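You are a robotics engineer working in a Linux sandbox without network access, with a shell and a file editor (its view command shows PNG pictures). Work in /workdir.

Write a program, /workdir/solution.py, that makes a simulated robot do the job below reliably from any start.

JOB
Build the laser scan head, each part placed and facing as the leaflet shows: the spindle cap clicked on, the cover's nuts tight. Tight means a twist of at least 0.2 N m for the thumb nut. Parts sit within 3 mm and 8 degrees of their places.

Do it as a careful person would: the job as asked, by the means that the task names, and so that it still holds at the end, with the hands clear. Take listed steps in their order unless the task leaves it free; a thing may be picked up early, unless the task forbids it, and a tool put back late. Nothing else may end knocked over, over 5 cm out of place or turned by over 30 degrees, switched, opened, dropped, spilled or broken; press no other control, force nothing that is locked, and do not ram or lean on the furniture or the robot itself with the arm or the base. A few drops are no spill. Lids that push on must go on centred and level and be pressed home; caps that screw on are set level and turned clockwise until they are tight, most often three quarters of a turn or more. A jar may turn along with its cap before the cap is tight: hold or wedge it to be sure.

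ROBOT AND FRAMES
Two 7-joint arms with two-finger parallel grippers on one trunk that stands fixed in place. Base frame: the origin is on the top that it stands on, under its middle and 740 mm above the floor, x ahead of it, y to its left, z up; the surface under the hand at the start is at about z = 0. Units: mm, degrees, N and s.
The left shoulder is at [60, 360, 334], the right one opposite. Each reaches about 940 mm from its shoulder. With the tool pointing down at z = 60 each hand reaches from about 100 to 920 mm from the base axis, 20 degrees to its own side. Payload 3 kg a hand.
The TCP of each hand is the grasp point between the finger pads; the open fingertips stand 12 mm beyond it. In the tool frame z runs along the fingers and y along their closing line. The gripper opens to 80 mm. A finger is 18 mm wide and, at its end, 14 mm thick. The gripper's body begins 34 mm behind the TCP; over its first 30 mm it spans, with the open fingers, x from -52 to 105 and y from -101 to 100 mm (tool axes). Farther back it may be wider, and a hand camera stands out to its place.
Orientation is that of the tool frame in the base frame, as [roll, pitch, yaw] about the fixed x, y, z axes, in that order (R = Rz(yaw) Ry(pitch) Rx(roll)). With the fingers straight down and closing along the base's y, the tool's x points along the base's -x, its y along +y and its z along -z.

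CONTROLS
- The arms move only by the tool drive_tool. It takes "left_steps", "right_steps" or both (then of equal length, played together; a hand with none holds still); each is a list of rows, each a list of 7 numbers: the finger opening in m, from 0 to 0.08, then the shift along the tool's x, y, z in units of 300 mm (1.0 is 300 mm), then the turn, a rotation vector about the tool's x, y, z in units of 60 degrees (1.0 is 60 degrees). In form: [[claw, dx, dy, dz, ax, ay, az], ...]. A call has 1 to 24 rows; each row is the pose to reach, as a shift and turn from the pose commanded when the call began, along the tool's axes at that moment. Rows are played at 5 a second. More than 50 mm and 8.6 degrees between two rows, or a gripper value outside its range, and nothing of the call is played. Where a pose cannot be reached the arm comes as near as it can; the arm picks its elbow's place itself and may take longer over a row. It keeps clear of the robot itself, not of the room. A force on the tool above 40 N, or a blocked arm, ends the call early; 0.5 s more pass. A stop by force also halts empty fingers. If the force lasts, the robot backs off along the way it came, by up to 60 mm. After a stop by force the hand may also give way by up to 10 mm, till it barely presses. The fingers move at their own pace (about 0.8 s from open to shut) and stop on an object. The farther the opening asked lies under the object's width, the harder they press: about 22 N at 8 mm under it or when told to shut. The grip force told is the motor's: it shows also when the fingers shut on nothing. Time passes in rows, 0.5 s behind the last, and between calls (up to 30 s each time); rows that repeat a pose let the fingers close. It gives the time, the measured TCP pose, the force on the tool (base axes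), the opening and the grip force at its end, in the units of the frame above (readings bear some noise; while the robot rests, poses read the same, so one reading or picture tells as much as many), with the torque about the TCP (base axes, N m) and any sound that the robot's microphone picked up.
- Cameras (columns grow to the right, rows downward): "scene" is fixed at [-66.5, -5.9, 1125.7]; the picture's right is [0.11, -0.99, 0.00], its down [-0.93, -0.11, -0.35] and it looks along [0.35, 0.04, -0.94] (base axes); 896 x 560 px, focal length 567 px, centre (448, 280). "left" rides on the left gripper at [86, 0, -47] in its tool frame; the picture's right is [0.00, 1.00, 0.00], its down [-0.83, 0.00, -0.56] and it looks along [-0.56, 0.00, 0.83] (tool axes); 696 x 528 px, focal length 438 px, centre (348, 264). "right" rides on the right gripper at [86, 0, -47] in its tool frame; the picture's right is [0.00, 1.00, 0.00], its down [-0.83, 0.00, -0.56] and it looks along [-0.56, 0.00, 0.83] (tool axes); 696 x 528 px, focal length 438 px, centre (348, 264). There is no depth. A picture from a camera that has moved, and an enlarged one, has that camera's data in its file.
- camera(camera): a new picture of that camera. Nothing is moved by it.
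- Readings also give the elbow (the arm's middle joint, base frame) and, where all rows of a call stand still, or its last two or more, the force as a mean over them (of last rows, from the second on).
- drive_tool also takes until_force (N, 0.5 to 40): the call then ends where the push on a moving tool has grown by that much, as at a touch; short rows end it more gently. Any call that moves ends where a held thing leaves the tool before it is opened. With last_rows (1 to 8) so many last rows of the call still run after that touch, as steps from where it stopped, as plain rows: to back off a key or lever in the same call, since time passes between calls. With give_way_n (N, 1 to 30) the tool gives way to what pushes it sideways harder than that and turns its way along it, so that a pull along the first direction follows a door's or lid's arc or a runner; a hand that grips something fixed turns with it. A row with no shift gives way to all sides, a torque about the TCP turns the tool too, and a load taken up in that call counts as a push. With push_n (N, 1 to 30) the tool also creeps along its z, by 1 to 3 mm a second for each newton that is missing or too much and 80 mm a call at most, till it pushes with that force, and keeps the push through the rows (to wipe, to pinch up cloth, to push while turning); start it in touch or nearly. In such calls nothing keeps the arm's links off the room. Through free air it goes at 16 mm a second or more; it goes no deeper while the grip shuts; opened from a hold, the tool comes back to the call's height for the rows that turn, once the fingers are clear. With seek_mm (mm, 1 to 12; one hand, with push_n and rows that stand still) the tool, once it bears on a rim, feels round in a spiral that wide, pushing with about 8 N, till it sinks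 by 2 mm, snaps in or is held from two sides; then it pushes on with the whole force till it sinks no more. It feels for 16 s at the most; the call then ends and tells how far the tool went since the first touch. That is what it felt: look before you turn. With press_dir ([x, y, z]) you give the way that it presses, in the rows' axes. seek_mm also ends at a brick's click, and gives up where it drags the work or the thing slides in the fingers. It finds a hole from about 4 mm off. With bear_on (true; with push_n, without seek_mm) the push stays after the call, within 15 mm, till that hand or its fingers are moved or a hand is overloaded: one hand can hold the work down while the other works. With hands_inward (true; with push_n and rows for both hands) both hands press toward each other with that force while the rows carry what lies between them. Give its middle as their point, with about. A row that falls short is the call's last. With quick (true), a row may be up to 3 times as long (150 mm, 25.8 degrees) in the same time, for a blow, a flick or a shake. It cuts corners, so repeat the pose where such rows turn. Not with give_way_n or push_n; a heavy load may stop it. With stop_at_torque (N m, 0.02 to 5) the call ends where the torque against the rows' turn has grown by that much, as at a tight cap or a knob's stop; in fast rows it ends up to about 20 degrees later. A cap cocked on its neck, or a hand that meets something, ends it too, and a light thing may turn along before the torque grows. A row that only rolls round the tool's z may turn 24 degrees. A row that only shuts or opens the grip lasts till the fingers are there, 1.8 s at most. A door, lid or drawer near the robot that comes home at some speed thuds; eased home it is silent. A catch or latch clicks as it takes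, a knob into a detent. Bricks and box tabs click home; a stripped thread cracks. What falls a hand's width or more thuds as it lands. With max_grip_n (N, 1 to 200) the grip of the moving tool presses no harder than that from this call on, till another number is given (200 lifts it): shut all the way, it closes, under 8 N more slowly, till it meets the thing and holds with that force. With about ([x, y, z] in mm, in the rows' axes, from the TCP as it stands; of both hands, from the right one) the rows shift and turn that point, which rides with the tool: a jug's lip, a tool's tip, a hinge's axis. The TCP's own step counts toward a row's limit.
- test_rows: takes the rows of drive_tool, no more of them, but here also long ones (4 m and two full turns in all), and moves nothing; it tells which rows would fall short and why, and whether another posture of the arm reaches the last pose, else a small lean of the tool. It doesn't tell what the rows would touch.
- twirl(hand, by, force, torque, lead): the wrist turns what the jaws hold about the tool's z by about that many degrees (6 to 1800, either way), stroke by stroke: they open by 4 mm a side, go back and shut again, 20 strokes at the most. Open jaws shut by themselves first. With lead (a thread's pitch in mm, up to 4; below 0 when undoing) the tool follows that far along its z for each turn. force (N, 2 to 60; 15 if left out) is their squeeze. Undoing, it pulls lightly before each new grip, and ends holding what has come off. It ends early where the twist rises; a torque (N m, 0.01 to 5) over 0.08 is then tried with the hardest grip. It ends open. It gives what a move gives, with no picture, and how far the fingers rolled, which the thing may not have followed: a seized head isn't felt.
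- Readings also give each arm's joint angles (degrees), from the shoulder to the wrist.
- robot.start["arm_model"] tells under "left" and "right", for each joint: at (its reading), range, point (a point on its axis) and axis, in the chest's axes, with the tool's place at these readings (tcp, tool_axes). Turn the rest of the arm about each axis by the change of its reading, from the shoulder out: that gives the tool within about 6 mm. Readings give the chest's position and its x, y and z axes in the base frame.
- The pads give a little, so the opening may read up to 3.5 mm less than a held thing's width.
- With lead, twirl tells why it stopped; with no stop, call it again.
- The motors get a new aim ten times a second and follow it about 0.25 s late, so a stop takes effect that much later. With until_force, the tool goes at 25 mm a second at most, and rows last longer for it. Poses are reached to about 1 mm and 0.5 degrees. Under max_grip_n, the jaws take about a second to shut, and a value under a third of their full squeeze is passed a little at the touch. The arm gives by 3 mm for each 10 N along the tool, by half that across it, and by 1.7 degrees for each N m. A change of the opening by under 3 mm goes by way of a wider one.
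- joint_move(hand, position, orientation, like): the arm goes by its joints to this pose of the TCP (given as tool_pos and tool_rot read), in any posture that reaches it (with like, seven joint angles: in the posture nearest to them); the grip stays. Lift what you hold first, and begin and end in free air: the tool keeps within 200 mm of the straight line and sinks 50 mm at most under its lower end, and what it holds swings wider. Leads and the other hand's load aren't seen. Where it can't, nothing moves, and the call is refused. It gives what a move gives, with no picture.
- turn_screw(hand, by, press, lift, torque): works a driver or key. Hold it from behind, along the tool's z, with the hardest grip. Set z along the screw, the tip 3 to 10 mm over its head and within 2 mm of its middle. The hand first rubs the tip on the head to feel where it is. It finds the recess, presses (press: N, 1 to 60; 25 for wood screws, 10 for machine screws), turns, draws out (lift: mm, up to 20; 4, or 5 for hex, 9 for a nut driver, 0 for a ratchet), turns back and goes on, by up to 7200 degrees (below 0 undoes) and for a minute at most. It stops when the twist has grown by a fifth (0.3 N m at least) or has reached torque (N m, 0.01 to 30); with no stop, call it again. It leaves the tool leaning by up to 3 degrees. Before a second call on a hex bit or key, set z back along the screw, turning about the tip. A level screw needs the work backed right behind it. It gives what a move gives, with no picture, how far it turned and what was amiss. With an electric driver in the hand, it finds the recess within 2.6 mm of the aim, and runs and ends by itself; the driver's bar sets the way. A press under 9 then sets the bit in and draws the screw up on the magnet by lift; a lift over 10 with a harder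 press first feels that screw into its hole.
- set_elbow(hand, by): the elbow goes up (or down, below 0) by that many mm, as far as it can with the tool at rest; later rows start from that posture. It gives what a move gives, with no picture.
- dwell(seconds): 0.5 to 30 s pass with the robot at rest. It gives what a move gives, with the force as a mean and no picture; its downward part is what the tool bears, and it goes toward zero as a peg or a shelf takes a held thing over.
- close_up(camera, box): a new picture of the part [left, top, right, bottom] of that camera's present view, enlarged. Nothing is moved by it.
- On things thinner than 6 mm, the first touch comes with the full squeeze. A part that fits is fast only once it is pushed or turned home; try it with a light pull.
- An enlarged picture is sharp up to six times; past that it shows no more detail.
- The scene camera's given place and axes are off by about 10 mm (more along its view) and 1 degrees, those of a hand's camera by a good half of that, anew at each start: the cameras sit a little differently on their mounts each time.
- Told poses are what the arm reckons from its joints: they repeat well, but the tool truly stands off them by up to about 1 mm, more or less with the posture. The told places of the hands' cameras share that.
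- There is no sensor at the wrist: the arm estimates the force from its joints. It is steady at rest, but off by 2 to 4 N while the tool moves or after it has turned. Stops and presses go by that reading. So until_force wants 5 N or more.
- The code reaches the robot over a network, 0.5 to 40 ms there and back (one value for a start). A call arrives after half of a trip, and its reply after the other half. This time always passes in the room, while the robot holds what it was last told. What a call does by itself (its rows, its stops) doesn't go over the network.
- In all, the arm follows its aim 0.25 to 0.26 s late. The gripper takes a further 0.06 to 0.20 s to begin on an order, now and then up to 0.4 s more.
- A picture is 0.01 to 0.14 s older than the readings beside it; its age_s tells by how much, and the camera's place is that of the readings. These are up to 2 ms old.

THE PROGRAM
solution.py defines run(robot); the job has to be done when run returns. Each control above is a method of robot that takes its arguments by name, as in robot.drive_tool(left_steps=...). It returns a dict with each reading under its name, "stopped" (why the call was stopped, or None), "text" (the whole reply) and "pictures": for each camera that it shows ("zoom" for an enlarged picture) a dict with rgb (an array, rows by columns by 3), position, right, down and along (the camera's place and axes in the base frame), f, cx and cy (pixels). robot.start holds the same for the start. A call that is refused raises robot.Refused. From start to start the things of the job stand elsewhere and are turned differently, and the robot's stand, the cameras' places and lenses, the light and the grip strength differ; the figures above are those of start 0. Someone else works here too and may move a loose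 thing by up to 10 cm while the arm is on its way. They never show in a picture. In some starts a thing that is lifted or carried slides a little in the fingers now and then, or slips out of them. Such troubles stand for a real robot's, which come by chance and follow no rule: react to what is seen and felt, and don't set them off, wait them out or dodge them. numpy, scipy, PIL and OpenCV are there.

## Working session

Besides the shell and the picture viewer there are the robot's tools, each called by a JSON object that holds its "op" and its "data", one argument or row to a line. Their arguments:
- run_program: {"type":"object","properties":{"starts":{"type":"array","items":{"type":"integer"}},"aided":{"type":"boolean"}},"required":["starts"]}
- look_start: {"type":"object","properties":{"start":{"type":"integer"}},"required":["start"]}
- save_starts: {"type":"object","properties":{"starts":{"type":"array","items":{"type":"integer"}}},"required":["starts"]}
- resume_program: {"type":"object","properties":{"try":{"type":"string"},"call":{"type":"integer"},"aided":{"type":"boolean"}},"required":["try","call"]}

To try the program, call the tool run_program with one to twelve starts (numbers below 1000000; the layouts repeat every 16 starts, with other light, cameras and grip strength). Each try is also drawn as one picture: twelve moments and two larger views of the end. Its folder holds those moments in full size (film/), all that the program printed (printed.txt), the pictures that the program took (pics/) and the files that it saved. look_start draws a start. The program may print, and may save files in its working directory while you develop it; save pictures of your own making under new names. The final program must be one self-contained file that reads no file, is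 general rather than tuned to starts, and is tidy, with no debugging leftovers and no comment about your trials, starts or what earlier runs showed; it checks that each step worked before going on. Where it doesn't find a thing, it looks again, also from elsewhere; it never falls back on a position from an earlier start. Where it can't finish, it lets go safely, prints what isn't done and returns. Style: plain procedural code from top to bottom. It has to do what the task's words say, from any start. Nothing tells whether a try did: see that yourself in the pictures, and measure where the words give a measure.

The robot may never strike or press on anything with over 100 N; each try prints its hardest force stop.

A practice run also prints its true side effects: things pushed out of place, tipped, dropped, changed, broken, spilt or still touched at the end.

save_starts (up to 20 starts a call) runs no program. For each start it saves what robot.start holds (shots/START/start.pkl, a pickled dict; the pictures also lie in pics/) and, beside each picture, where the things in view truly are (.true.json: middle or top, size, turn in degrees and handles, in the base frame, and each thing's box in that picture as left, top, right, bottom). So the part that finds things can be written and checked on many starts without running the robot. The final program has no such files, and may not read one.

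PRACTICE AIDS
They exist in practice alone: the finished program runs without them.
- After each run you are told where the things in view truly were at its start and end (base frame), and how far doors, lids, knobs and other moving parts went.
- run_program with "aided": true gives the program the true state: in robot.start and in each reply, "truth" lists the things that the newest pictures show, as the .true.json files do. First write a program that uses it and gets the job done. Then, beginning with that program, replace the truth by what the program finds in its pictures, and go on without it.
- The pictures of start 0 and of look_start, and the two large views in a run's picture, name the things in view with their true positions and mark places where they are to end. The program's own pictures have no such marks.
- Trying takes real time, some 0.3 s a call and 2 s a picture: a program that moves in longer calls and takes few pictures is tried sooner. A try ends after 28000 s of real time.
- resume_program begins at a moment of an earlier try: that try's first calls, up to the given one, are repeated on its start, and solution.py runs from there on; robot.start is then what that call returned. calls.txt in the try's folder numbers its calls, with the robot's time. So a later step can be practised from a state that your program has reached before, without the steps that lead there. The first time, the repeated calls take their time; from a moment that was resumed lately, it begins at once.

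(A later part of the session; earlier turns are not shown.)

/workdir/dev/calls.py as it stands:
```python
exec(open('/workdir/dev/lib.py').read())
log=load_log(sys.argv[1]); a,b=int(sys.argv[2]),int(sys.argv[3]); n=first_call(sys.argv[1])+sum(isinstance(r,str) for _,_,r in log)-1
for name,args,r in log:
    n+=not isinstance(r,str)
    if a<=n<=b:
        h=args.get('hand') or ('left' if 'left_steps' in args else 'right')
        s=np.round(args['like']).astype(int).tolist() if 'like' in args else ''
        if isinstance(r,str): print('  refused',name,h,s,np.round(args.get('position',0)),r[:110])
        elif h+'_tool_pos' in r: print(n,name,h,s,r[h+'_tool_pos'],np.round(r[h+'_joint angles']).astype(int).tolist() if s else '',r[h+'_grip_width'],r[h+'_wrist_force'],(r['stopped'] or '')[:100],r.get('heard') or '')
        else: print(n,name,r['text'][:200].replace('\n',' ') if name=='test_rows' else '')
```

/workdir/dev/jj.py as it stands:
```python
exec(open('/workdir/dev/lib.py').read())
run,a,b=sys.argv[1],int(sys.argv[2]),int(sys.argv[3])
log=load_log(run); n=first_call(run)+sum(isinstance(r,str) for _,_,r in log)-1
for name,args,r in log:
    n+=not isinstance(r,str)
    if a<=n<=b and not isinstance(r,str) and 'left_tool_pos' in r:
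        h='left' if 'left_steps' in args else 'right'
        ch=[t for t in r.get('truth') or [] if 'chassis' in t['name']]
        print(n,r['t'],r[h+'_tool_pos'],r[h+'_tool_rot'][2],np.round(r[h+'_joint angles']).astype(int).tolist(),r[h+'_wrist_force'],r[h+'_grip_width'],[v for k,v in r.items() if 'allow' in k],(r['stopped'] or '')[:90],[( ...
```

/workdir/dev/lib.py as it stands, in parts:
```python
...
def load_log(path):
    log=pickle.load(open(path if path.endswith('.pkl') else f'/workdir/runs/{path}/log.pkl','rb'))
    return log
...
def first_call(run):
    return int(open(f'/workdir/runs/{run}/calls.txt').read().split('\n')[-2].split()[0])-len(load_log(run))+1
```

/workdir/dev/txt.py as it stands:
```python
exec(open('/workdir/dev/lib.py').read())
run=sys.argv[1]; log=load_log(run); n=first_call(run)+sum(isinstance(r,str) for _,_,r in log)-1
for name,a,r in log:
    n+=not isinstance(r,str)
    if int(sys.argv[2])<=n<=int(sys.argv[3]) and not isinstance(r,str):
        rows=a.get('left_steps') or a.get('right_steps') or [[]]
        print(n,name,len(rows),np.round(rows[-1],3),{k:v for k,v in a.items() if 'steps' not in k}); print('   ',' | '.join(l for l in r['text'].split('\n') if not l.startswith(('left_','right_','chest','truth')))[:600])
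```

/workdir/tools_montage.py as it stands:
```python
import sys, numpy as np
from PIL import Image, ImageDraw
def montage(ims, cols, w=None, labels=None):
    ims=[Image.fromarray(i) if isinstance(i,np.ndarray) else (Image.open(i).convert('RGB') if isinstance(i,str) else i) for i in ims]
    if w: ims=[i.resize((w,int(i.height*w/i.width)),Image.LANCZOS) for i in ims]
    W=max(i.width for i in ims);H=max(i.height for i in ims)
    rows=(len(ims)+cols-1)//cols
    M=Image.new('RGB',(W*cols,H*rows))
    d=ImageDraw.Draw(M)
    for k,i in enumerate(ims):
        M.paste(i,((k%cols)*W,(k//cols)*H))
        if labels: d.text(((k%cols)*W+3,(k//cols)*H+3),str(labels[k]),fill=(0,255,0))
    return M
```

```bash
cd /workdir && python dev/jj.py 029_start82 812 858 | cut -c1-260; sed -n '1,200p' runs/029_start82/printed.txt | tail -20; ls runs/029_start82 | head -50
```

```text
812 1238.5 [149.0, -64.3, 99.7] -82.4 [22, -11, 61, 170, 32, 19, -46] [-0.9, -0.4, -1.9] 25.1 [[190.0, -180.0]]  [([275.0, -46.0, 36.0], 8.0)] []
814 1240.5 [148.6, -64.1, 92.9] -81.6 [19, -9, 63, 171, 28, 15, -44] [-0.1, 0.6, 1.5] 25.1 [[190.0, -180.0]]  [([275.0, -46.0, 36.0], 8.0)] []
815 1242.0 [148.4, -64.3, 90.0] -81.6 [17, -8, 64, 171, 27, 14, -43] [1.7, -0.6, -5.4] 24.3 [[190.0, -180.0]] stopped in row 4 (right hand): the force on the tool changed by as much as was asked; the  [([275.0, -47.0, 36.0], 8.0)] []
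818 1245.4 [149.2, -64.7, 89.8] -152.1 [6, -11, 78, 169, 40, 17, 18] [6.4, -2.6, -3.1] 24.3 [[120.0, -250.0]]  [([275.0, -47.0, 36.0], 8.0)] []
819 1247.5 [149.2, -64.7, 89.8] -152.3 [6, -11, 79, 170, 40, 17, 18] [2.6, 0.6, -0.4] 33.2 [[120.0, -250.0]]  [([275.0, -47.0, 36.0], 8.0)] []
822 1250.8 [148.1, -63.1, 90.9] -10.5 [32, -6, 47, 171, 17, 14, -107] [-0.4, -1.2, -1.6] 38.4 [[260.0, -110.0]]  [([275.0, -47.0, 36.0], 8.0)] []
823 1251.8 [148.5, -64.5, 82.6] -12.0 [28, -3, 49, 172, 10, 11, -102] [-0.9, -1.2, -1.0] 38.4 [[260.0, -110.0]]  [([275.0, -47.0, 36.0], 8.0)] []
824 1254.4 [148.7, -66.2, 81.7] -152.2 [7, -5, 73, 171, 25, 11, 29] [5.8, -1.5, -0.4] 24.9 [[120.0, -250.0]]  [([275.0, -47.0, 36.0], 9.0)] []
825 1257.6 [148.2, -64.5, 82.3] -11.1 [29, -3, 48, 172, 11, 10, -103] [-1.4, -1.9, -2.4] 37.8 [[260.0, -110.0]]  [([275.0, -47.0, 36.0], 9.0)] []
826 1260.3 [148.8, -65.7, 81.6] -152.4 [8, -4, 72, 171, 23, 11, 30] [3.9, -0.1, -3.4] 25.6 [[120.0, -250.0]]  [([275.0, -47.0, 36.0], 9.0)] []
827 1263.2 [148.3, -64.5, 82.2] -11.2 [30, -3, 47, 172, 10, 10, -102] [0.5, -1.8, -1.2] 37.6 [[260.0, -110.0]]  [([275.0, -47.0, 36.0], 9.0)] []
828 1264.2 [148.8, -65.6, 82.9] -12.0 [30, -3, 47, 172, 12, 10, -103] [-0.6, -2.3, -2.1] 37.6 [[260.0, -110.0]]  [([275.0, -47.0, 36.0], 9.0)] []
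829 1267.0 [147.8, -66.3, 82.3] -151.4 [10, -5, 71, 171, 25, 12, 28] [0.0, 0.2, -0.5] 26.0 [[120.0, -250.0]]  [([275.0, -47.0, 36.0], 9.0)] []
830 1269.6 [149.5, -64.6, 82.5] -11.4 [30, -3, 47, 172, 11, 11, -103] [-1.3, -1.3, -2.0] 38.0 [[260.0, -110.0]]  [([275.0, -47.0, 36.0], 9.0)] []
831 1273.2 [147.6, -65.6, 81.2] -152.1 [8, -4, 72, 171, 23, 11, 30] [-6.5, -12.8, 33.2] 26.2 [[120.0, -250.0]] stopped in row 8 (right hand): the force on the tool passed its limit at 40 N (the reading [([274.0, -47.0, 36.0], 9.0)] []
832 1277.0 [147.9, -65.4, 80.1] -11.5 [28, -2, 49, 172, 11, 10, -103] [-0.6, -1.2, -0.7] 38.2 [[260.0, -110.0]]  [([274.0, -47.0, 36.0], 8.0)] []
833 1278.6 [148.6, -65.5, 83.4] -12.0 [28, -3, 49, 172, 13, 10, -103] [-0.2, -1.3, -2.6] 38.2 [[260.0, -110.0]]  [([274.0, -47.0, 36.0], 8.0)] []
834 1281.2 [147.6, -65.5, 82.8] -151.9 [7, -6, 75, 171, 28, 12, 26] [-2.3, -5.9, 6.4] 26.2 [[120.0, -250.0]]  [([274.0, -47.0, 36.0], 8.0)] []
835 1284.2 [149.5, -65.2, 83.1] -10.8 [30, -3, 48, 172, 13, 10, -105] [-0.8, -1.3, -0.3] 38.2 [[260.0, -110.0]]  [([274.0, -47.0, 36.0], 8.0)] []
836 1286.8 [147.4, -66.3, 82.6] -152.7 [8, -6, 74, 171, 27, 12, 28] [-1.6, 0.1, 0.3] 26.0 [[120.0, -250.0]]  [([274.0, -47.0, 36.0], 9.0)] []
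837 1289.4 [149.4, -65.2, 83.3] -11.2 [30, -3, 47, 172, 13, 10, -104] [-1.4, -1.0, -0.7] 38.2 [[260.0, -110.0]]  [([274.0, -47.0, 36.0], 9.0)] []
838 1292.0 [147.5, -66.1, 82.5] -151.9 [9, -5, 72, 171, 26, 12, 28] [-1.1, 1.4, -0.1] 25.6 [[120.0, -250.0]]  [([274.0, -47.0, 36.0], 9.0)] []
839 1294.7 [148.9, -64.7, 83.0] -11.6 [31, -3, 46, 172, 12, 11, -104] [-1.6, -1.1, -1.4] 37.6 [[260.0, -110.0]]  [([274.0, -47.0, 36.0], 9.0)] []
840 1297.5 [148.0, -65.8, 82.2] -152.2 [8, -5, 73, 171, 25, 11, 29] [0.2, 1.6, -2.2] 24.5 [[120.0, -250.0]]  [([274.0, -47.0, 36.0], 9.0)] []
841 1300.5 [148.6, -65.0, 83.2] -11.2 [31, -3, 46, 172, 11, 10, -103] [0.7, -0.7, -1.0] 38.6 [[260.0, -110.0]]  [([274.0, -47.0, 36.0], 9.0)] []
842 1303.1 [148.4, -66.4, 82.3] -152.0 [10, -5, 71, 171, 25, 11, 28] [-0.6, 1.4, -6.9] 24.5 [[120.0, -250.0]]  [([274.0, -47.0, 36.0], 9.0)] []
843 1306.5 [149.2, -65.3, 83.5] -11.3 [31, -3, 46, 172, 11, 10, -103] [0.4, -1.2, -1.6] 38.6 [[260.0, -110.0]]  [([274.0, -48.0, 36.0], 9.0)] []
844 1309.1 [147.2, -66.4, 82.2] -152.1 [11, -5, 70, 171, 24, 11, 30] [0.7, 0.6, -6.4] 24.5 [[120.0, -250.0]]  [([274.0, -47.0, 36.0], 9.0)] []
845 1312.5 [149.1, -64.9, 83.2] -11.4 [33, -3, 44, 172, 12, 10, -104] [-1.1, -0.3, -1.3] 38.6 [[260.0, -110.0]]  [([274.0, -47.0, 36.0], 9.0)] []
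846 1315.1 [147.5, -66.3, 82.0] -152.1 [11, -4, 69, 171, 23, 11, 30] [-4.6, 1.3, -2.6] 24.5 [[120.0, -250.0]]  [([274.0, -47.0, 36.0], 9.0)] []
847 1318.1 [148.5, -65.2, 82.9] -11.0 [32, -3, 45, 172, 10, 10, -102] [0.0, -1.9, 0.0] 37.6 [[260.0, -110.0]]  [([274.0, -47.0, 36.0], 9.0)] []
848 1327.7 [147.2, -66.1, 81.4] -152.5 [11, -4, 69, 171, 21, 11, 32] [-6.8, -9.4, 28.2] 24.5 [[120.0, -250.0]] stopped in row 22 (right hand): the torque grew by the amount asked; the commanded pose is [([274.0, -47.0, 36.0], 9.0)] []
849 1330.8 [147.5, -66.1, 81.7] -11.3 [31, -3, 46, 172, 11, 10, -103] [-0.9, 0.5, -1.7] 38.6 [[260.0, -110.0]]  [([274.0, -47.0, 36.0], 9.0)] []
850 1331.8 [149.1, -64.9, 82.7] -12.0 [31, -3, 45, 172, 12, 11, -103] [-0.7, 0.0, -0.6] 38.6 [[260.0, -110.0]]  [([274.0, -47.0, 36.0], 9.0)] []
851 1339.2 [147.7, -66.2, 80.9] -140.7 [12, -4, 67, 171, 20, 11, 20] [3.3, 1.7, -5.5] 24.5 [[130.0, -230.0]] stopped in row 20 (right hand): the torque grew by the amount asked; the commanded pose is [([275.0, -47.0, 36.0], 9.0)] []
852 1342.5 [147.5, -66.2, 80.3] -10.7 [30, -2, 47, 172, 12, 10, -104] [-0.3, -0.5, 1.2] 38.6 [[260.0, -100.0]]  [([274.0, -47.0, 36.0], 9.0)] []
853 1343.5 [149.4, -65.1, 83.5] -11.6 [30, -3, 47, 172, 12, 11, -104] [-0.9, 0.6, -0.2] 38.6 [[260.0, -110.0]]  [([274.0, -47.0, 36.0], 9.0)] []
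854 1349.8 [148.0, -65.5, 82.2] -150.3 [10, -5, 71, 171, 23, 12, 28] [1.7, 0.3, 0.0] 24.5 [[120.0, -240.0]] stopped in row 22 (right hand): the torque grew by the amount asked; the commanded pose is [([274.0, -47.0, 36.0], 8.0)] []
855 1351.9 [148.1, -65.4, 82.2] -150.0 [10, -5, 71, 171, 23, 12, 28] [2.3, 1.5, 2.2] 38.6 [[120.0, -240.0]]  [([274.0, -47.0, 36.0], 8.0)] []
856 1353.5 [147.6, -64.9, 172.5] -149.9 [33, -34, 50, 169, 41, 42, 15] [3.0, 1.0, 1.0] 38.6 [[120.0, -290.0]]  [([274.0, -47.0, 36.0], 8.0)] []
858 1356.1 [290.4, -64.7, 439.5] -161.4 [17, -38, 25, 135, 20, 82, 15] [3.0, 1.4, 1.2] 38.6 []  [([274.0, -47.0, 36.0], 8.0)] []
The scan head is built.
cpu 267 calls 860
calls.txt
ck_133.pkl
ck_156.pkl
ck_176.pkl
ck_196.pkl
ck_219.pkl
ck_242.pkl
ck_259.pkl
ck_277.pkl
ck_330.pkl
ck_350.pkl
ck_367.pkl
ck_387.pkl
ck_410.pkl
ck_435.pkl
ck_453.pkl
ck_463.pkl
ck_498.pkl
ck_520.pkl
ck_540.pkl
ck_561.pkl
ck_57.pkl
ck_594.pkl
ck_636.pkl
ck_656.pkl
ck_676.pkl
ck_696.pkl
ck_731.pkl
ck_79.pkl
ck_795.pkl
film
film.png
log.pkl
notes.txt
pics
printed.txt
solution.py
```

```bash
cd /workdir && cat > dev/stops.py <<'EOF'
exec(open('/workdir/dev/lib.py').read())
import glob
for f in sorted(glob.glob(f'/workdir/runs/{sys.argv[1]}*/log.pkl')):
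    run=f.split('/')[-2]; log=load_log(run); n=first_call(run)+sum(isinstance(r,str) for _,_,r in log)-1
    for name,a,r in log:
        n+=not isinstance(r,str)
        if not isinstance(r,str):
            s=str(r.get('stopped'))
            if 'limit' in s or 'block' in s or 'Block' in s or r.get('heard'):
                h=a.get('hand') or ('left' if 'left_steps' in a else 'right')
                print(run,n,name,{k:v for k,v in a.items() if k in('push_n','until_force','stop_at_torque')},r.get(h+'_tool_pos'),r.get(h+'_wrist_force'),s[:90],r.get('heard'))
EOF
python dev/stops.py 029 | cut -c1-250
```

```text
029_start80 92 drive_tool {} [384.9, 104.9, 119.2] [-1.1, 1.1, -1.7] None thud
029_start80 176 drive_tool {} [279.7, 360.0, 690.4] [-0.6, -0.7, 0.9] None thud, thud
029_start80 274 drive_tool {} [204.7, -103.2, 141.1] [0.8, 0.5, -1.9] None thud
029_start80 571 drive_tool {} [280.3, -65.8, 160.7] [-1.2, -2.1, 0.7] None thud
029_start80 700 drive_tool {'until_force': 10} [144.8, -10.0, 61.1] [-0.2, 0.3, -1.8] stopped in row 8 (right hand): the force on the tool changed by as much as was asked; the  snap
029_start80 895 drive_tool {} [216.9, -59.1, 78.0] [-0.8, -0.1, 0.1] stopped in row 1 (left hand): the force on the tool passed its limit at 40 N (the readings None
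029_start80 908 joint_move {} [169.1, -118.9, 175.3] [-1.0, 2.1, -0.2] stopped (left hand): the held thing left the tool; the commanded pose is now the measured  thud
029_start80 1522 drive_tool {} [91.8, -36.8, 83.1] [0.0, 1.7, 0.2] stopped in row 1 (right hand): the force on the tool passed its limit at 40 N (the reading None
029_start81 147 drive_tool {} [313.7, -17.6, 143.1] [0.5, 0.2, 0.2] None thud
029_start81 351 drive_tool {'push_n': 25} [296.9, -136.7, 73.5] [-2.7, 1.9, 1.2] stopped in row 3 (right hand): the force on the tool passed its limit at 40 N (the reading snap
029_start81 388 drive_tool {} [292.7, 35.5, 143.1] [-1.9, 0.3, 0.6] None thud
029_start81 788 drive_tool {} [326.2, -46.0, 182.7] [-2.0, -2.1, 1.4] None thud
029_start81 1037 joint_move {} [353.3, 59.9, 170.1] [-0.6, 1.5, 0.6] stopped (right hand): the held thing left the tool; the commanded pose is now the measured thud
029_start82 275 drive_tool {} [372.0, -19.8, 142.2] [0.3, 1.1, 0.0] None thud
029_start82 432 drive_tool {'push_n': 25} [361.1, -69.9, 73.5] [-4.7, -6.9, 24.5] None snap
029_start82 559 drive_tool {} [256.0, -50.6, 142.3] [-2.0, -2.1, -2.0] None thud
029_start82 831 drive_tool {} [147.6, -65.6, 81.2] [-6.5, -12.8, 33.2] stopped in row 8 (right hand): the force on the tool passed its limit at 40 N (the reading None
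029_start83 111 drive_tool {} [299.4, -86.7, 144.3] [-1.4, -1.9, 2.8] None thud
029_start84 408 drive_tool {} [256.6, 59.7, 161.7] [1.2, 0.3, -0.8] None thud, thud
029_start84 578 drive_tool {'push_n': 25} [337.0, 35.6, 73.4] [-5.2, 6.3, 23.7] None snap
029_start84 848 drive_tool {'until_force': 6} [312.0, 91.4, 89.7] [-1.2, 0.1, 0.4] stopped in row 3 (left hand): the force on the tool passed its limit at 40 N (the readings None
029_start85 208 drive_tool {} [271.5, -31.1, 145.8] [0.6, -1.5, -2.2] None thud
029_start85 391 drive_tool {'push_n': 25} [223.6, 102.8, 73.0] [-2.3, -9.1, 26.1] None snap
029_start85 663 drive_tool {} [225.2, 25.8, 183.0] [1.0, 4.0, 1.2] None thud
029_start85 876 drive_tool {'until_force': 6} [162.8, 103.4, 89.4] [-1.1, 0.3, -0.3] stopped in row 4 (right hand): the force on the tool passed its limit at 40 N (the reading None
029_start87 424 drive_tool {'push_n': 25} [325.5, -36.2, 73.9] [0.7, -0.8, 0.7] stopped in row 3 (right hand): the force on the tool passed its limit at 40 N (the reading snap
029_start88 134 joint_move {} [515.9, -226.0, 132.2] [-0.6, 3.1, 1.7] stopped (right hand): the held thing left the tool; the commanded pose is now the measured thud
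029_start88 516 drive_tool {} [317.4, -24.5, 161.5] [-0.2, -1.3, -1.6] None thud
029_start88 611 drive_tool {} [371.2, -4.1, 62.7] [-0.4, 0.4, 0.4] None snap
029_start88 703 drive_tool {} [285.5, 74.7, 181.0] [2.0, 2.7, 0.9] None thud
029_start88 926 drive_tool {} [161.9, 31.1, 83.1] [-0.1, 0.7, 1.5] stopped in row 1 (right hand): the force on the tool passed its limit at 40 N (the reading None
029_start91 484 drive_tool {'until_force': 10} [312.6, -100.1, 64.4] [2.8, -0.3, -1.0] stopped in row 8 (right hand): the force on the tool changed by as much as was asked; the  snap
```

```bash
cd /workdir && python dev/txt.py 029_start80 893 897; python dev/txt.py 029_start80 1520 1523; python dev/txt.py 029_start84 846 849;  python dev/txt.py 029_start88 608 616; python dev/txt.py 029_start81 349 353; sed -n '/^\[88[0-9]\]/,/^\[91[0-9]\]/p' runs/029_start80/notes.txt | cut -c1-200
```

```text
893 drive_tool 1 [ 0.    0.    0.    0.02 -0.01  0.   -0.  ] {'until_force': 15}
    t: 1381.5 | left joints allow a turn about the tool's z of: [130.0, -280.0]
894 drive_tool 8 [ 0.    0.   -0.    0.05  0.   -0.   -0.  ] {'until_force': 10}
    t: 1383.9 | left joints allow a turn about the tool's z of: [130.0, -280.0]
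895 drive_tool 1 [0.02 0.   0.   0.   0.   0.   0.  ] {}
    t: 1385.2 | left joints allow a turn about the tool's z of: [130.0, -280.0] | stops so far: 1, the hardest at 40 N | stopped in row 1 (left hand): the force on the tool passed its limit at 40 N (the readings are from after the stop); the commanded pose is now the measured one
896 drive_tool 4 [ 0.02 -0.   -0.   -0.3   0.    0.    0.  ] {}
    t: 1387.5 | left joints allow a turn about the tool's z of: [80.0, -240.0] | stops so far: 1, the hardest at 40 N
897 camera 1 [] {'camera': 'left'}
    taken
1520 drive_tool 5 [ 0.04  0.    0.    0.    0.    0.   -1.34] {}
    t: 2387.6 | right joints allow a turn about the tool's z of: [90.0, -30.0] | stops so far: 1, the hardest at 40 N
1521 drive_tool 5 [0.   0.   0.   0.   0.   0.   1.34] {}
    t: 2389.7 | right joints allow a turn about the tool's z of: [10.0, -120.0] | stops so far: 1, the hardest at 40 N
1522 drive_tool 5 [ 0.04  0.    0.    0.    0.    0.   -1.34] {}
    t: 2391.0 | right joints allow a turn about the tool's z of: [10.0, -120.0] | stops so far: 2, the hardest at 40 N | stopped in row 1 (right hand): the force on the tool passed its limit at 40 N (the readings are from after the stop); the commanded pose is now the measured one
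1523 drive_tool 12 [ 0.04  0.    0.    0.   -0.    0.   -1.34] {}
    t: 2394.3 | right joints allow a turn about the tool's z of: [90.0, -30.0] | stops so far: 2, the hardest at 40 N
846 camera 1 [] {'camera': 'left'}
    taken
847 drive_tool 1 [ 0.    0.    0.    0.02 -0.    0.   -0.  ] {'until_force': 15}
    t: 1126.5 | left joints allow a turn about the tool's z of: [170.0, -160.0]
848 drive_tool 5 [ 0.   -0.    0.    0.03 -0.    0.   -0.  ] {'until_force': 6}
    t: 1127.6 | left joints allow a turn about the tool's z of: [170.0, -160.0] | stops so far: 1, the hardest at 40 N | stopped in row 3 (left hand): the force on the tool passed its limit at 40 N (the readings are from after the stop); the commanded pose is now the measured one
849 test_rows 11 [ 0.    0.    0.    0.    0.   -0.   -1.17] {}
    every row is in reach
608 camera 1 [] {'camera': 'right'}
    taken
609 drive_tool 1 [ 0.   -0.    0.    0.03  0.    0.01 -0.  ] {'until_force': 15}
    t: 884.0 | right joints allow a turn about the tool's z of: [110.0, -300.0]
610 drive_tool 8 [ 0.   -0.   -0.    0.05 -0.01 -0.    0.01] {'until_force': 10}
    t: 886.4 | right joints allow a turn about the tool's z of: [110.0, -300.0]
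611 drive_tool 1 [0.03 0.   0.   0.   0.   0.   0.  ] {}
    t: 888.1 | right joints allow a turn about the tool's z of: [110.0, -300.0] | heard: snap
612 drive_tool 1 [ 0.03  0.   -0.   -0.08 -0.    0.   -0.  ] {}
    t: 889.2 | right joints allow a turn about the tool's z of: [110.0, -300.0]
613 drive_tool 1 [0. 0. 0. 0. 0. 0. 0.] {}
    t: 890.5 | right joints allow a turn about the tool's z of: [110.0, -300.0]
614 drive_tool 4 [ 0.   0.   0.  -0.3  0.   0.   0. ] {}
    t: 892.1 | right joints allow a turn about the tool's z of: [70.0, -250.0]
615 camera 1 [] {'camera': 'right'}
    taken
616 drive_tool 1 [0.03 0.   0.   0.   0.   0.   0.  ] {}
    t: 895.1 | right joints allow a turn about the tool's z of: [70.0, -250.0]
349 drive_tool 1 [0. 0. 0. 0. 0. 0. 0.] {}
    t: 476.9 | right joints allow a turn about the tool's z of: [160.0, -160.0]
350 drive_tool 2 [ 0.    0.    0.    0.02  0.    0.   -0.  ] {'until_force': 10}
    t: 477.8 | right joints allow a turn about the tool's z of: [160.0, -160.0]
351 drive_tool 4 [0 0 0 0 0 0 0] {'push_n': 25, 'press_dir': [-0.002139750007774531, 0.00015992967865497212, 0.9999976979435509]}
    t: 478.8 | right joints allow a turn about the tool's z of: [160.0, -170.0] | heard: snap | stops so far: 1, the hardest at 40 N | stopped in row 3 (right hand): the force on the tool passed its limit at 40 N (the readings are from after the stop); the commanded pose is now the measured one
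352 drive_tool 1 [ 0.    0.   -0.   -0.04 -0.    0.   -0.  ] {}
    t: 479.5 | right joints allow a turn about the tool's z of: [160.0, -160.0] | stops so far: 1, the hardest at 40 N
353 drive_tool 4 [ 0.   0.  -0.  -0.3  0.   0.   0. ] {}
    t: 480.8 | right joints allow a turn about the tool's z of: [210.0, -210.0] | stops so far: 1, the hardest at 40 N
[881] find again clear cover 1555 0.62 off truth [-0.72 -0.33 -0.47] yaw 0.0 tilt 0.1/0
[883] shut 15.8 of 16 39.2
[885] lifted 15.8 [0.4, -0.4, -4.3] None
[890] chassis 0.78 [-0.04 -0.43 -0.54] [-0.06 -0.    0.03]
[890] hold 0.91 [-0.25 -0.35 -0.46] [ 0.03  0.02 -0.34] off truth [-0.09 -0.39  0.9 ] yaw 0.3 tilt 0.1/0
[892] chassis 0.73 [ 0.13  0.2  -0.1 ] [ 0.09 -0.05  0.02]
[892] hold 0.87 [0.05 0.3  0.04] [ 0.01 -0.03  0.05] off truth [-0.43 -0.32  0.25] yaw 0.3 tilt 0.5/0
[894] down False [ 0.08 -0.69  0.29] [0.3, 0.1, 1.7] None
[897] chassis 0.75 [ 0.04 -0.34 -0.  ] [-0.14 -0.02 -0.04]
[897] seated 0.83 [-0.02  0.42 -0.41] [ 0.39 -0.32 -0.04] off truth [-0.98  0.5  -0.64] yaw 0.3 tilt 0.1/0
[897] PLAN thumb nut 1 ('thumb nut 1', 'left', 'seat', 1.5, 36.5, 180, [54.0, 41.0, -0.0, 92.0, -0.0, 47.0, 66.0])
[901] find again thumb nut 1 1013 0.69 off truth [-0.89 -0.58  0.58] yaw -7.0 tilt 0.0/0
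[903] find again thumb nut 1 1036 0.7 off truth [-1.55 -0.47  0.78] yaw -7.6 tilt 0.0/0
[905] shut 25.9 of 25.5 39.2
[907] lifted 25.9 [-1.5, 1.1, -5.1] None
[908] LOST thumb nut 1 0.0 stopped (left hand): the held thing left the tool; the commanded pose is now the measured one thud
[942] chassis anew [(0.63, [0.8, 0.3]), (0.66, [1.1, 0.4])]
[942] leads thumb nut 1 [(1202, [266.0, -236.0]), (0, [562.0, -281.0]), (-3, [361.0, -135.0])]
[962]   lies False thumb nut 1 947 0.57 [ 0.    0.01 -1.  ] off truth [-0.5  -0.68 17.92] yaw -7.8 tilt 179.5/180
[962]   lies False thumb nut 1 986 0.56 [-0. -0. -1.] off truth [-0.53 -0.68 17.9 ] yaw 4.4 tilt 179.8/180
[962]   lies True thumb nut 1 970 0.58 [-0.01  0.   -1.  ] off truth [-0.54 -0.68 17.91] yaw 3.9 tilt 179.5/180
[962]   lies True thumb nut 1 938 0.58 [-0.01  0.01 -1.  ] off truth [-0.51 -0.67 17.91] yaw 4.1 tilt 179.2/180
[962] PLAN thumb nut 1 ('thumb nut 1', 'left', 'turn', 18.7, 37.5, 30, [74.0, 63.0, -2.0, 51.0, -3.0, 95.0, -190.0])
[967] find again thumb nut 1 958 0.84 off truth [ 0.22 -1.18 18.48] yaw -8.1 tilt 179.5/180
[969] find again thumb nut 1 1063 0.83 off truth [-0.15 -1.47 18.12] yaw -7.8 tilt 179.5/180
[971] shut 25.6 of 26.454282416796076 38.7
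[973] lifted 25.6 [0.6, 1.6, -1.6] None
[979] hold 0.58 [-0.11 -0.74  0.66] [-0.43  0.03  1.08] off truth [ 7.77 -0.29 22.67] yaw 2.6 tilt 101.3/103
[981] stood False [0.48 0.05 0.42] [1.3, 0.1, 5.2]
[1006]   lies False thumb nut 1 780 0.63 [-0.39 -0.92  0.02] off truth [ 8.14 -0.97 17.29] yaw 1.3 tilt 88.9/90
[1006]   lies False thumb nut 1 779 0.62 [-0.39 -0.92  0.02] off truth [ 8.15 -0.97 17.29] yaw 1.3 tilt 88.9/90
[1006]   lies True thumb nut 1 777 0.64 [-0.71 -0.71  0.02] off truth [ 8.15 -0.95 17.27] yaw 2.0 tilt 88.9/90
[1006]   lies True thumb nut 1 441 0.27 [-0.11 -0.03  0.99] off truth [-4.   -0.9   5.73] yaw 0.6 tilt 6.7/90
[1006] PLAN thumb nut 1 ('thumb nut 1', 'left', 'turn', 8.7, 37.4, 127, [93.0, 42.0, -25.0, 100.0, -34.0, 34.0, 101.0])
[1010] find again thumb nut 1 1087 0.73 off truth [ 7.16 -1.73 18.35] yaw 0.3 tilt 88.9/90
[1012] find again thumb nut 1 1045 0.63 off truth [ 6.52 -1.25 17.82] yaw 0.5 tilt 88.9/90
[1014] shut 24.1 of 26.39399784488706 38.9
[1016] lifted 24.1 [1.2, 1.4, -2.2] None
[1021] hold 0.53 [ 0.45 -0.16  0.36] [ 0.    0.03 -0.06] off truth [-0.29 -0.25  3.59] yaw -0.2 tilt 4.9/6
[1023] stood True [-0.38  0.34 20.6 ] [0.0, 1.3, -0.4]
[1023] LOST thumb nut 1 0.0 stopped in row 1 (left hand): the held thing left the tool; the commanded pose is now the measured one None
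[1057] chassis anew [(0.54, [0.6, 0.2]), (0.54, [0.6, 0.2])]
[1057] leads thumb nut 1 [(541, [380.0, -279.0]), (167, [74.0, 10.0]), (33, [361.0, -131.0])]
[1078]   lies False thumb nut 1 884 0.63 [-0.38 -0.92 -0.01] off truth [-9.73 -0.3  17.66] yaw 1.5 tilt 90.4/90
[1078]   lies False thumb nut 1 884 0.63 [-0.38 -0.92 -0.01] off truth [-9.73 -0.3  17.66] yaw 1.4 tilt 90.4/90
[1078]   lies True thumb nut 1 863 0.64 [-0.79 -0.62 -0.01] off truth [-9.73 -0.3  17.66] yaw 1.1 tilt 90.4/90
[1078]   lies True thumb nut 1 397 0.26 [-0.8  -0.57 -0.17] off truth [15.52  1.59 20.1 ] yaw -8.6 tilt 100.0/90
[1078] PLAN thumb nut 1 ('thumb nut 1', 'right', 'turn', 8.3, 37.4, 120, [8.0, 14.0, 2.0, 139.0, 5.0, 57.0, -175.0])
[1085] find again thumb nut 1 1260 0.7 off truth [-8.87  0.21 17.85] yaw 0.4 tilt 90.4/90
[1087] find again thumb nut 1 1355 0.66 off truth [-7.78  0.06 18.05] yaw 0.3 tilt 90.4/90
[1089] shut 24.1 of 26.372928790768157 38.7
[1091] lifted 24.1 [-1.7, 0.0, 0.0] None
[1094] hold 0.69 [ 0.45 -0.76  0.29] [ 0.02  0.05 -0.02] off truth [ 1.47 -0.64  5.27] yaw -0.7 tilt 12.2/12
[1096] stood True [-0.41  0.45  1.65] [-1.4, -0.3, 0.9]
[1125]   lies False thumb nut 1 1030 0.66 [0. 0. 1.] off truth [-0.71 -0.14 -0.36] yaw 2.2 tilt 0.2/0
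[1125]   lies False thumb nut 1 1052 0.62 [-0. -0.  1.] off truth [-0.81 -0.15 -0.36] yaw -7.2 tilt 0.2/0
[1125]   lies True thumb nut 1 1043 0.66 [-0. -0.  1.] off truth [-0.72 -0.15 -0.35] yaw 2.2 tilt 0.2/0
[1125]   lies True thumb nut 1 1041 0.61 [0. 0. 1.] off truth [-0.82 -0.15 -0.37] yaw -7.4 tilt 0.3/0
[1125] PLAN thumb nut 1 ('thumb nut 1', 'left', 'seat', 1.5, 36.5, 180, [66.0, 42.0, -0.0, 91.0, -0.0, 47.0, -72.0])
[1129] find again thumb nut 1 980 0.76 off truth [-0.46  0.42  0.7 ] yaw 3.2 tilt 0.0/0
[1131] find again thumb nut 1 996 0.74 off truth [0.04 0.73 1.02] yaw 3.7 tilt 0.0/0
[1133] shut 24.5 of 25.5 39.0
[1135] lifted 24.5 [-0.7, -0.5, -0.6] None
[1137] REFUSED carry None
[1139] REFUSED carry None
[1141] REFUSED carry None
[1145] hold 0.74 [-0.19 -0.66  0.26] [ 0.02 -0.24 -0.05] off truth [-0.29  1.01  0.76] yaw 4.1 tilt 0.2/0
[1147] stood False [-0.48 -0.39  1.13] [-1.8, 0.7, 4.5]
[1184] chassis anew [(0.54, [0.9, 0.2]), (0.54, [0.9, 0.2])]
[1184] leads thumb nut 1 [(1160, [340.0, -280.0]), (29, [361.0, -137.0]), (16, [61.0, -44.0])]
[1207]   lies False thumb nut 1 1053 0.59 [-0.  0.  1.] off truth [-0.32 -0.79 -0.38] yaw 7.6 tilt 0.3/0
[1207]   lies False thumb nut 1 1052 0.59 [-0. -0.  1.] off truth [-0.32 -0.79 -0.38] yaw 7.6 tilt 0.3/0
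[1207]   lies True thumb nut 1 1051 0.59 [-0.   -0.01  1.  ] off truth [-0.32 -0.84 -0.39] yaw -3.9 tilt 0.4/0
[1207]   lies True thumb nut 1 1051 0.59 [0. 0. 1.] off truth [-0.33 -0.79 -0.39] yaw -6.9 tilt 0.2/0
[1207] PLAN thumb nut 1 ('thumb nut 1', 'left', 'seat', 1.6, 36.5, 180, [66.0, 42.0, -0.0, 91.0, -0.0, 47.0, -68.0])
[1211] find again thumb nut 1 956 0.73 off truth [-0.03  0.03  0.85] yaw 7.1 tilt 0.0/0
[1213] find again thumb nut 1 952 0.73 off truth [0.46 0.44 1.26] yaw 7.0 tilt 0.0/0
[1215] shut 24.5 of 25.5 38.8
[1217] lifted 24.5 [-0.1, -0.9, -2.7] None
[1219] REFUSED carry None
[1222] REFUSED carry None
[1226] hold 0.73 [-0.14 -0.36  0.44] [-0.08 -0.14 -0.  ] off truth [0.21 0.62 0.83] yaw 6.7 tilt 0.1/0
[1228] stood False [-0.04 -0.06  1.01] [-0.3, 0.8, 4.9]
[1264] chassis anew [(0.63, [0.3, 0.3]), (0.63, [0.3, 0.3])]
[1264] leads thumb nut 1 [(1177, [340.0, -282.0]), (41, [54.0, -95.0]), (1, [361.0, -137.0])]
[1287]   lies False thumb nut 1 1034 0.54 [-0. -0.  1.] off truth [-0.74  0.16 -0.34] yaw 0.0 tilt 0.1/0
[1287]   lies False thumb nut 1 1027 0.54 [0. 0. 1.] off truth [-0.74  0.16 -0.34] yaw 0.0 tilt 0.1/0
[1287]   lies True thumb nut 1 1025 0.55 [ 0. -0.  1.] off truth [-0.76  0.14 -0.37] yaw -1.3 tilt 0.2/0
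[1287]   lies True thumb nut 1 1038 0.52 [-0.  0.  1.] off truth [-0.79  0.15 -0.36] yaw 3.8 tilt 0.2/0
[1287] PLAN thumb nut 1 ('thumb nut 1', 'left', 'stand', 4.1, 36.5, 180, [66.0, 42.0, -0.0, 91.0, -0.0, 47.0, -3.0])
[1291] find again thumb nut 1 997 0.75 off truth [-1.35  0.13  0.3 ] yaw -3.3 tilt 0.0/0
[1293] find again thumb nut 1 1018 0.72 off truth [-1.43  0.65  0.65] yaw -3.1 tilt 0.0/0
[1295] shut 26.3 of 25.5 38.7
[1297] lifted 26.3 [-1.1, -0.1, -0.8] None
[1300] hold 0.71 [ 0.46 -0.52  0.74] [ 0.02 -0.24  0.04] off truth [-1.64  0.52  0.51] yaw -0.1 tilt 0.4/0
[1302] stood True [ 0.44 -0.57  0.01] [-1.2, 0.6, -1.2]
[1304] PLAN thumb nut 1 ('thumb nut 1', 'right', 'seat', 3.4, 36.5, 180, [60.0, 22.0, -0.0, 126.0, -0.0, 32.0, -66.0])
[1311] find again thumb nut 1 909 0.79 off truth [ 0.71 -1.84  0.52] yaw -3.6 tilt 0.0/0
[1313] find again thumb nut 1 -752 0.0 off truth [ 0.71 -1.84  0.52] yaw 0.0 tilt 0.0/0
[1348] chassis anew [(0.62, [0.3, 0.1]), (0.62, [0.3, 0.1])]
[1348] leads thumb nut 1 [(1192, [418.0, 143.0]), (227, [64.0, 3.0]), (9, [58.0, -56.0])]
[1371]   lies False thumb nut 1 1087 0.49 [-0.01 -0.01  1.  ] off truth [-0.17 -0.72 -0.66] yaw 0.1 tilt 0.6/0
[1371]   lies False thumb nut 1 1082 0.49 [-0.01  0.01  1.  ] off truth [-0.17 -0.72 -0.66] yaw 0.1 tilt 0.6/0
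[1371]   lies True thumb nut 1 1069 0.49 [-0.01 -0.01  1.  ] off truth [-0.07 -0.73 -0.63] yaw 8.6 tilt 0.9/0
[1371]   lies True thumb nut 1 1063 0.47 [-0.02  0.01  1.  ] off truth [-0.24 -0.54 -0.67] yaw 3.1 tilt 1.5/0
[1391]   lies False thumb nut 1 -427 0.04 [0.81 0.22 0.54] at [63.18  0.63  7.34] yaw 88.9 tilt 57.4
[1391]   lies False thumb nut 1 -538 0.04 [-0.  0.  1.] at [66.01 -6.23  0.08] yaw 2.6 tilt 0.3
[1391]   lies True thumb nut 1 -35 0.07 [-0.71 -0.6  -0.37] at [ 52.02 -26.87  20.16] yaw 6.2 tilt 111.8
[1391]   lies True thumb nut 1 -304 0.16 [-0.7  -0.04  0.71] at [79.85 -2.63  6.47] yaw 176.0 tilt 44.5
[1415]   lies False thumb nut 1 114 0.3 [-0.31 -0.89  0.32] at [242.26 -71.15  68.03] yaw -1.7 tilt 71.1
[1415]   lies False thumb nut 1 101 0.28 [0.01 0.09 1.  ] at [244.45 -60.65  63.72] yaw 175.2 tilt 5.2
[1436]   lies False thumb nut 1 130 0.26 [0.9  0.25 0.34] at [244.07 -53.35  75.29] yaw 43.1 tilt 69.8
[1436]   lies False thumb nut 1 87 0.26 [-0.41 -0.91  0.04] at [245.18 -50.26  73.78] yaw 166.3 tilt 87.4
[1436]   lies True thumb nut 1 -85 0.26 [-0.49  0.09  0.87] at [241.58 -55.87  65.78] yaw -97.9 tilt 30.1
[1436]   lies True thumb nut 1 -164 0.25 [-0.58  0.29 -0.76] at [239.33 -67.9   84.9 ] yaw -132.0 tilt 139.4
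[1469] chassis anew [(0.5, [0.3, 0.2]), (0.5, [0.3, 0.2])]
[1469] leads thumb nut 1 [(1220, [416.0, 142.0]), (177, [58.0, -43.0]), (54, [361.0, -133.0])]
[1491]   lies False thumb nut 1 1078 0.52 [-0.01  0.    1.  ] off truth [ 0.05 -0.94 -0.63] yaw 0.7 tilt 0.6/0
[1491]   lies False thumb nut 1 1071 0.52 [-0.   -0.01  1.  ] off truth [ 0.05 -0.94 -0.63] yaw 0.8 tilt 0.6/0
[1491]   lies True thumb nut 1 1058 0.54 [-0.    0.01  1.  ] off truth [ 0.08 -0.91 -0.64] yaw 4.7 tilt 0.7/0
[1491]   lies True thumb nut 1 1076 0.53 [ 0.   -0.01  1.  ] off truth [ 0.09 -0.96 -0.64] yaw -7.8 tilt 0.6/0
[1491] PLAN thumb nut 1 ('thumb nut 1', 'right', 'seat', 3.4, 36.5, 180, [54.0, 30.0, -0.0, 113.0, -0.0, 38.0, -74.0])
[1495] find again thumb nut 1 929 0.73 off truth [ 0.37 -1.34  0.41] yaw 0.4 tilt 0.0/0
[1497] find again thumb nut 1 1026 0.76 off truth [ 0.7  -1.82  1.06] yaw 0.0 tilt 0.0/0
[1499] shut 24.8 of 25.5 39.5
[1501] lifted 24.8 [-1.2, -0.1, 0.7] None
[1504] chassis 0.84 [-0.55 -0.69 -0.32] [-0.03  0.07  0.15]
[1504] hold 0.69 [-0.14 -0.31  0.27] [ 0.13 -0.02 -0.03] off truth [ 1.41 -0.03  0.49] yaw 0.3 tilt 0.1/0
[1506] chassis 0.79 [-0.34  0.09  0.21] [ 0.1   0.03 -0.03]
[1506] hold 0.7 [0.03 0.08 0.37] [ 0.02 -0.07 -0.08] off truth [1.45 0.22 1.12] yaw 0.4 tilt 0.2/0
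[1508] on stud [ 0.38 -0.05  6.75] [-0.31 -0.27 17.58]
[1514] roll room 0.0 80.0
[1517] stroke 80 0 80 None [-0.5  -0.17  0.03] [2.8, -0.5, 0.6] 25.6 0 None
[1519] stroke 162 -1 81 None [-0.54  0.01  0.43] [-1.6, 0.8, 2.9] 26.3 0 None
[1521] stroke 243 -1 81 None [-0.19 -0.09  0.23] [-1.0, 1.4, 1.9] 25.9 0 None
[1559] stroke 1697 0 80 None [-0.27 -0.29 -1.87] [-1.5, -0.8, -6.2] 24.5 0 None
[1561] stroke 1778 0 81 None [-1.03 -0.07 -0.28] [-0.6, -3.4, 0.6] 25.6 0 None
[1564] stroke 1858 0 80 None [-1.19 -0.83 -0.47] [-1.1, 3.2, -6.6] 25.9 0 None
[1566] stroke 1906 0 48 STOP [-0.77 -1.13 -0.77] [-6.2, -8.4, 13.8] 26.3 0 None
[1568] stroke 1926 0 2 STOP [-0.4  -0.83 -0.57] [-2.9, -1.4, 7.1] 25.9 0 None
[1570] stroke 1946 0 1 STOP [-0.38 -0.52 -0.67] [-1.1, -2.6, 0.0] 25.6 0 None
[1573] chassis 0.78 [ 3.01  0.77 -0.3 ] [-0.11 -0.08  0.48]
[1573] seated 0.6 [0.01 0.14 0.84] [-0.4   0.26 -0.28] off truth [ 0.53  0.56 -0.46] yaw -5.2 tilt 0.0/0
[1573] PLAN thumb nut 2 ('thumb nut 2', 'right', 'seat', 1.7, 36.5, 180, [-1.0, 8.0, -0.0, 149.0, -0.0, 23.0, -74.0])
[1579] find again thumb nut 2 952 0.71 off truth [-0.77 -1.09  0.54] yaw -2.9 tilt 0.0/0
[1581] find again thumb nut 2 1000 0.74 off truth [-0.78 -1.87  1.05] yaw -3.2 tilt 0.0/0
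[1583] shut 25.9 of 25.5 39.3
[1585] lifted 25.9 [-1.3, -1.3, -1.6] None
[1589] chassis 0.77 [-0.17  0.93 -0.07] [-0.08 -0.06  0.01]
[1589] hold 0.68 [ 0.23 -0.67  0.64] [-0.11 -0.23 -0.01] off truth [ 0.8  -1.76  0.31] yaw -2.4 tilt 0.0/0
[1591] chassis 0.73 [-0.19  0.04  0.62] [ 0.09  0.08 -0.  ]
[1591] hold 0.67 [-0.29  0.49 -0.15] [-0.09  0.01  0.01] off truth [ 0.89 -1.47  1.46] yaw -3.0 tilt 0.2/0
[1593] on stud [ 0.26 -0.14  5.93] [ 0.29 -0.12 17.64]
[1599] roll room -70.0 70.0
[1602] stroke 140 -69 140 None [ 0.07 -0.25 -0.22] [-1.0, 4.1, -1.9] 25.2 0 None
[1604] stroke 280 -70 140 None [-2.33 -1.19 -0.64] [-8.2, -2.6, -2.2] 24.5 0 None
[1627] stroke 1687 -71 141 None [ 0.04  0.12 -0.02] [-0.9, -0.3, -1.5] 26.3 0 None
[1629] stroke 1828 -70 141 None [ 0.04  0.07 -0.82] [2.1, 0.9, -0.3] 25.9 0 None
[1631] stroke 1967 -70 140 None [-0.05  0.07 -0.62] [-1.5, 1.4, -2.2] 25.9 0 None
[1633] stroke 1987 -69 1 STOP [ 0.55 -0.05  0.68] [-1.5, -1.2, -1.0] 24.5 0 None
[1635] stroke 2007 -70 2 STOP [ 0.29  0.08 -0.42] [1.0, 1.3, -0.2] 24.5 0 None
[1637] stroke 2027 -71 3 STOP [ 0.11 -0.04 -0.52] [2.4, 1.0, 1.4] 24.5 0 None
[1640] chassis 0.74 [ 1.81 -0.22 -0.13] [ 0.   -0.15  0.13]
[1640] seated 0.69 [ 0.33 -0.17  0.97] [ 0.19  0.45 -0.25] off truth [-0.12 -0.59 -0.24] yaw -0.1 tilt 0.1/0
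```

```bash
cd /workdir && python dev/calls.py 029_start80 1135 1143 | cut -c1-330; python dev/calls.py 029_start80 1217 1223 | cut -c1-330;  python dev/calls.py 029_start80 1502 1514 | cut -c1-330; cat dev/lib.py
```

```text
1135 drive_tool left  [340.9, -276.1, 107.7]  24.5 [-0.7, -0.5, -0.6]  
1136 joint_move left [86, -9, 0, 156, 0, 33, -122] [90.9, -37.8, 171.9] [80, -8, 6, 156, 2, 32, -123] 24.5 [-0.1, 0.3, 0.4]  
1137 test_rows left hand would fall short: row 2, 3 (row 2: the arm would meet the robot's body; short by 26.0 mm and 0.0 degrees; another posture of the arm reaches the last pose)
1138 joint_move left [86, -9, 0, 156, 0, 33, -104] [91.2, -38.1, 172.1] [83, -8, 3, 156, 1, 32, -105] 24.5 [-1.3, 1.7, -0.8]  
1139 test_rows left hand would fall short: row 2, 3 (row 2: the arm would meet the robot's body; short by 26.0 mm and 0.0 degrees; another posture of the arm reaches the last pose)
1140 joint_move left [86, -9, 0, 156, 0, 33, -86] [91.1, -38.1, 171.9] [81, -8, 5, 156, 2, 32, -87] 24.5 [-0.4, 1.1, 0.0]  
1141 test_rows left hand would fall short: row 2, 3 (row 2: the arm would meet the robot's body; short by 26.0 mm and 0.0 degrees; another posture of the arm reaches the last pose)
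1142 drive_tool left  [91.1, -38.1, 171.9]  24.5 [-0.5, 1.1, 0.1]  
1143 joint_move left [66, 42, 0, 91, 0, 47, -72] [340.5, -278.1, 105.6] [68, 42, -2, 92, 1, 47, -72] 24.5 [-2.3, 1.3, 0.7]  
1217 drive_tool left  [340.4, -278.3, 107.7]  24.5 [-0.1, -0.9, -2.7]  
1218 joint_move left [86, -9, 0, 156, 0, 33, -140] [91.6, -37.1, 173.0] [81, -9, 5, 156, 1, 32, -141] 24.5 [0.2, -1.7, -1.6]  
1219 test_rows left hand would fall short: row 2, 3 (row 2: the arm would meet the robot's body; short by 23.0 mm and 0.0 degrees; another posture of the arm reaches the last pose)
1220 joint_move left [83, -8, 0, 142, 0, 46, -51] [116.9, -94.6, 243.9] [80, -8, 3, 142, 0, 46, -51] 24.5 [0.4, -0.3, -1.9]  
1221 joint_move left [85, -9, 0, 156, 0, 33, 40] [91.4, -36.9, 172.8] [82, -9, 4, 156, 1, 32, 39] 24.5 [1.9, -2.8, -4.4]  
1222 test_rows left hand would fall short: row 2, 3 (row 2: the arm would meet the robot's body; short by 24.0 mm and 0.0 degrees; another posture of the arm reaches the last pose)
1223 drive_tool left  [91.5, -36.9, 172.6]  24.5 [1.3, -2.2, -3.5]  
1502 joint_move right [84, -22, 0, 169, 0, 33, -104] [90.8, -37.3, 172.7] [84, -22, 1, 169, 1, 33, -104] 24.8 [-1.3, 0.1, 0.4]  
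1503 test_rows every row is in reach
1504 camera 
1505 drive_tool right  [91.8, -37.0, 98.7]  24.8 [-1.1, -0.8, 1.8]  
1506 camera 
1507 drive_tool right  [91.9, -36.8, 92.8]  24.8 [1.8, -0.2, -2.8]  
1508 drive_tool right  [92.4, -37.2, 90.0]  24.5 [-0.7, 1.6, -1.4] stopped in row 3 (right hand): the force on the tool changed by as much as was asked; the commanded  
1509 test_rows every row is in reach
1510 test_rows every row is in reach
1511 drive_tool right  [91.9, -38.0, 89.7]  24.5 [2.3, -2.4, 0.5]  
1512 drive_tool right  [91.5, -37.5, 91.0]  33.5 [-0.3, 3.0, 0.4]  
1513 test_rows every row is in reach
1514 test_rows every row is in reach
import pickle,sys,glob,time,json,os
sys.path.insert(0,'/workdir')
for f in sorted(glob.glob('/workdir/src/*.py')): exec(compile(open(f).read(),f,'exec'))
exec(open('/workdir/dev/notes.py').read())
from tools_montage import montage
np.set_printoptions(precision=2,suppress=True,linewidth=170)
def load_log(path):
    log=pickle.load(open(path if path.endswith('.pkl') else f'/workdir/runs/{path}/log.pkl','rb'))
    return log
def unpack(r):
    if isinstance(r,str): return r
    r=dict(r); r['pictures']={k:dict(p,rgb=cv2.imdecode(p['rgb'],cv2.IMREAD_UNCHANGED)) for k,p in r['pictures'].items()}
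    return r
class Refused(Exception): pass
class Replay:
    Refused=Refused
    def __init__(s,log): s.log=log; s.k=1; s.start=unpack(log[0][2])
    def __getattr__(s,name):
        def control(**a):
            n,_,r=s.log[s.k]
            if n!=name: raise SystemExit(f'replay diverged at call {s.k}: {name} vs logged {n}')
            s.k+=1
            if isinstance(r,str): raise Refused(r)
            return unpack(r)
        return control
def bare_cell(robot): return set_up(robot)
def log_views(log):
    """all views of a log: (call number, view)"""
    robot=Replay(log); cell=bare_cell(robot); out=[]
    while robot.k<len(log):
        n,a,r=log[robot.k]; k=robot.k
        if n=='close_up' and a['box'][:2]==[0,0] and all(l[0]=='close_up' for l in log[k:k+4]): v=take_sharp_view(cell,a['camera'])
        elif n=='camera' and a['camera']!='scene': v=take_view(cell,a['camera'])
        else:
            robot.k+=1
            if not isinstance(r,str) and 'left_tool_pos' in r: cell['readings']=r
            continue
        v['call']=k; out.append(v)
    return cell,out
OFF={'laser module':4.8,'beam sensor':2.8}
def truth_of(log):
    T={}
    for n,a,r in log:
        if isinstance(r,str): continue
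        for t in r.get('truth') or []:
            kind=t['name'].replace('scan head ','')
            P=shift(t['centre'][0],t['centre'][1],0)@turn(z=t['yaw'])@shift(-OFF.get(kind,0))
            T[(kind,round(t['centre'][0]),round(t['centre'][1])) if kind=='thumb nut' else (kind,)]=(kind,P)
    return list(T.values())
def u8(im): return np.clip(im+.5,0,255).astype(np.uint8)
def overlay(view,items,crop=None,scale=1,colour=(0,255,255),im=None):
    im=u8(view['image']) if im is None else im
    if scale!=1: im=cv2.resize(im,None,fx=scale,fy=scale,interpolation=cv2.INTER_CUBIC)
    allp=[]
    for model,P in items:
        s,px,n=edge_points(view,model,P); px=(px+.5)*scale-.5; allp.append(px)
        for p,k in zip(px,n):
            t=np.array([k[1],-k[0]])*1.2
            cv2.line(im,tuple(((p-t)*16).astype(int)),tuple(((p+t)*16).astype(int)),colour,1,cv2.LINE_AA,4)
    if crop and allp and len(allp[0]):
        a=allp[0]; lo=np.maximum(a.min(0)-crop,0).astype(int); hi=(a.max(0)+crop).astype(int); im=im[lo[1]:hi[1],lo[0]:hi[0]]
    return im
def six(x): return shift(*x[:3])@turn(*x[3:6])
SURVEYS=[0,1,2,3,4,5,7,9,11,12,13,14]
def survey(s):
    log=load_log(f'009_start{s}'); cell,V=log_views(log); T=truth_of(log)
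    cell['mounts']=pickle.load(open('/workdir/dev/survey_mounts.pkl','rb'))[s]
    for v in V: v['camera']=v['told']@cell['mounts'][v['hand']]
    return cell,V,T
def views_of(run,ck,base=None):
    """views of a (resumed) log with the calibration of a checkpoint"""
    log=load_log(run); cell=restore(None,f'/workdir/runs/{ck}.pkl'); robot=Replay(log); cell['robot']=robot; out={}
    cell['readings']=log[0][2]; base=first_call(run) if base is None else base
    while robot.k<len(log):
        n,a,r=log[robot.k]; k=robot.k
        if n=='close_up' and a['box'][:2]==[0,0] and all(l[0]=='close_up' for l in log[k:k+4]): v=take_sharp_view(cell,a['camera'])
        elif n=='camera' and a['camera']!='scene': v=take_view(cell,a['camera'])
        else:
            robot.k+=1
            if not isinstance(r,str) and 'left_tool_pos' in r: cell['readings']=r
            continue
        v['truth']=r.get('truth'); out[k+base]=v
    return cell,out
def first_call(run):
    return int(open(f'/workdir/runs/{run}/calls.txt').read().split('\n')[-2].split()[0])-len(load_log(run))+1
```

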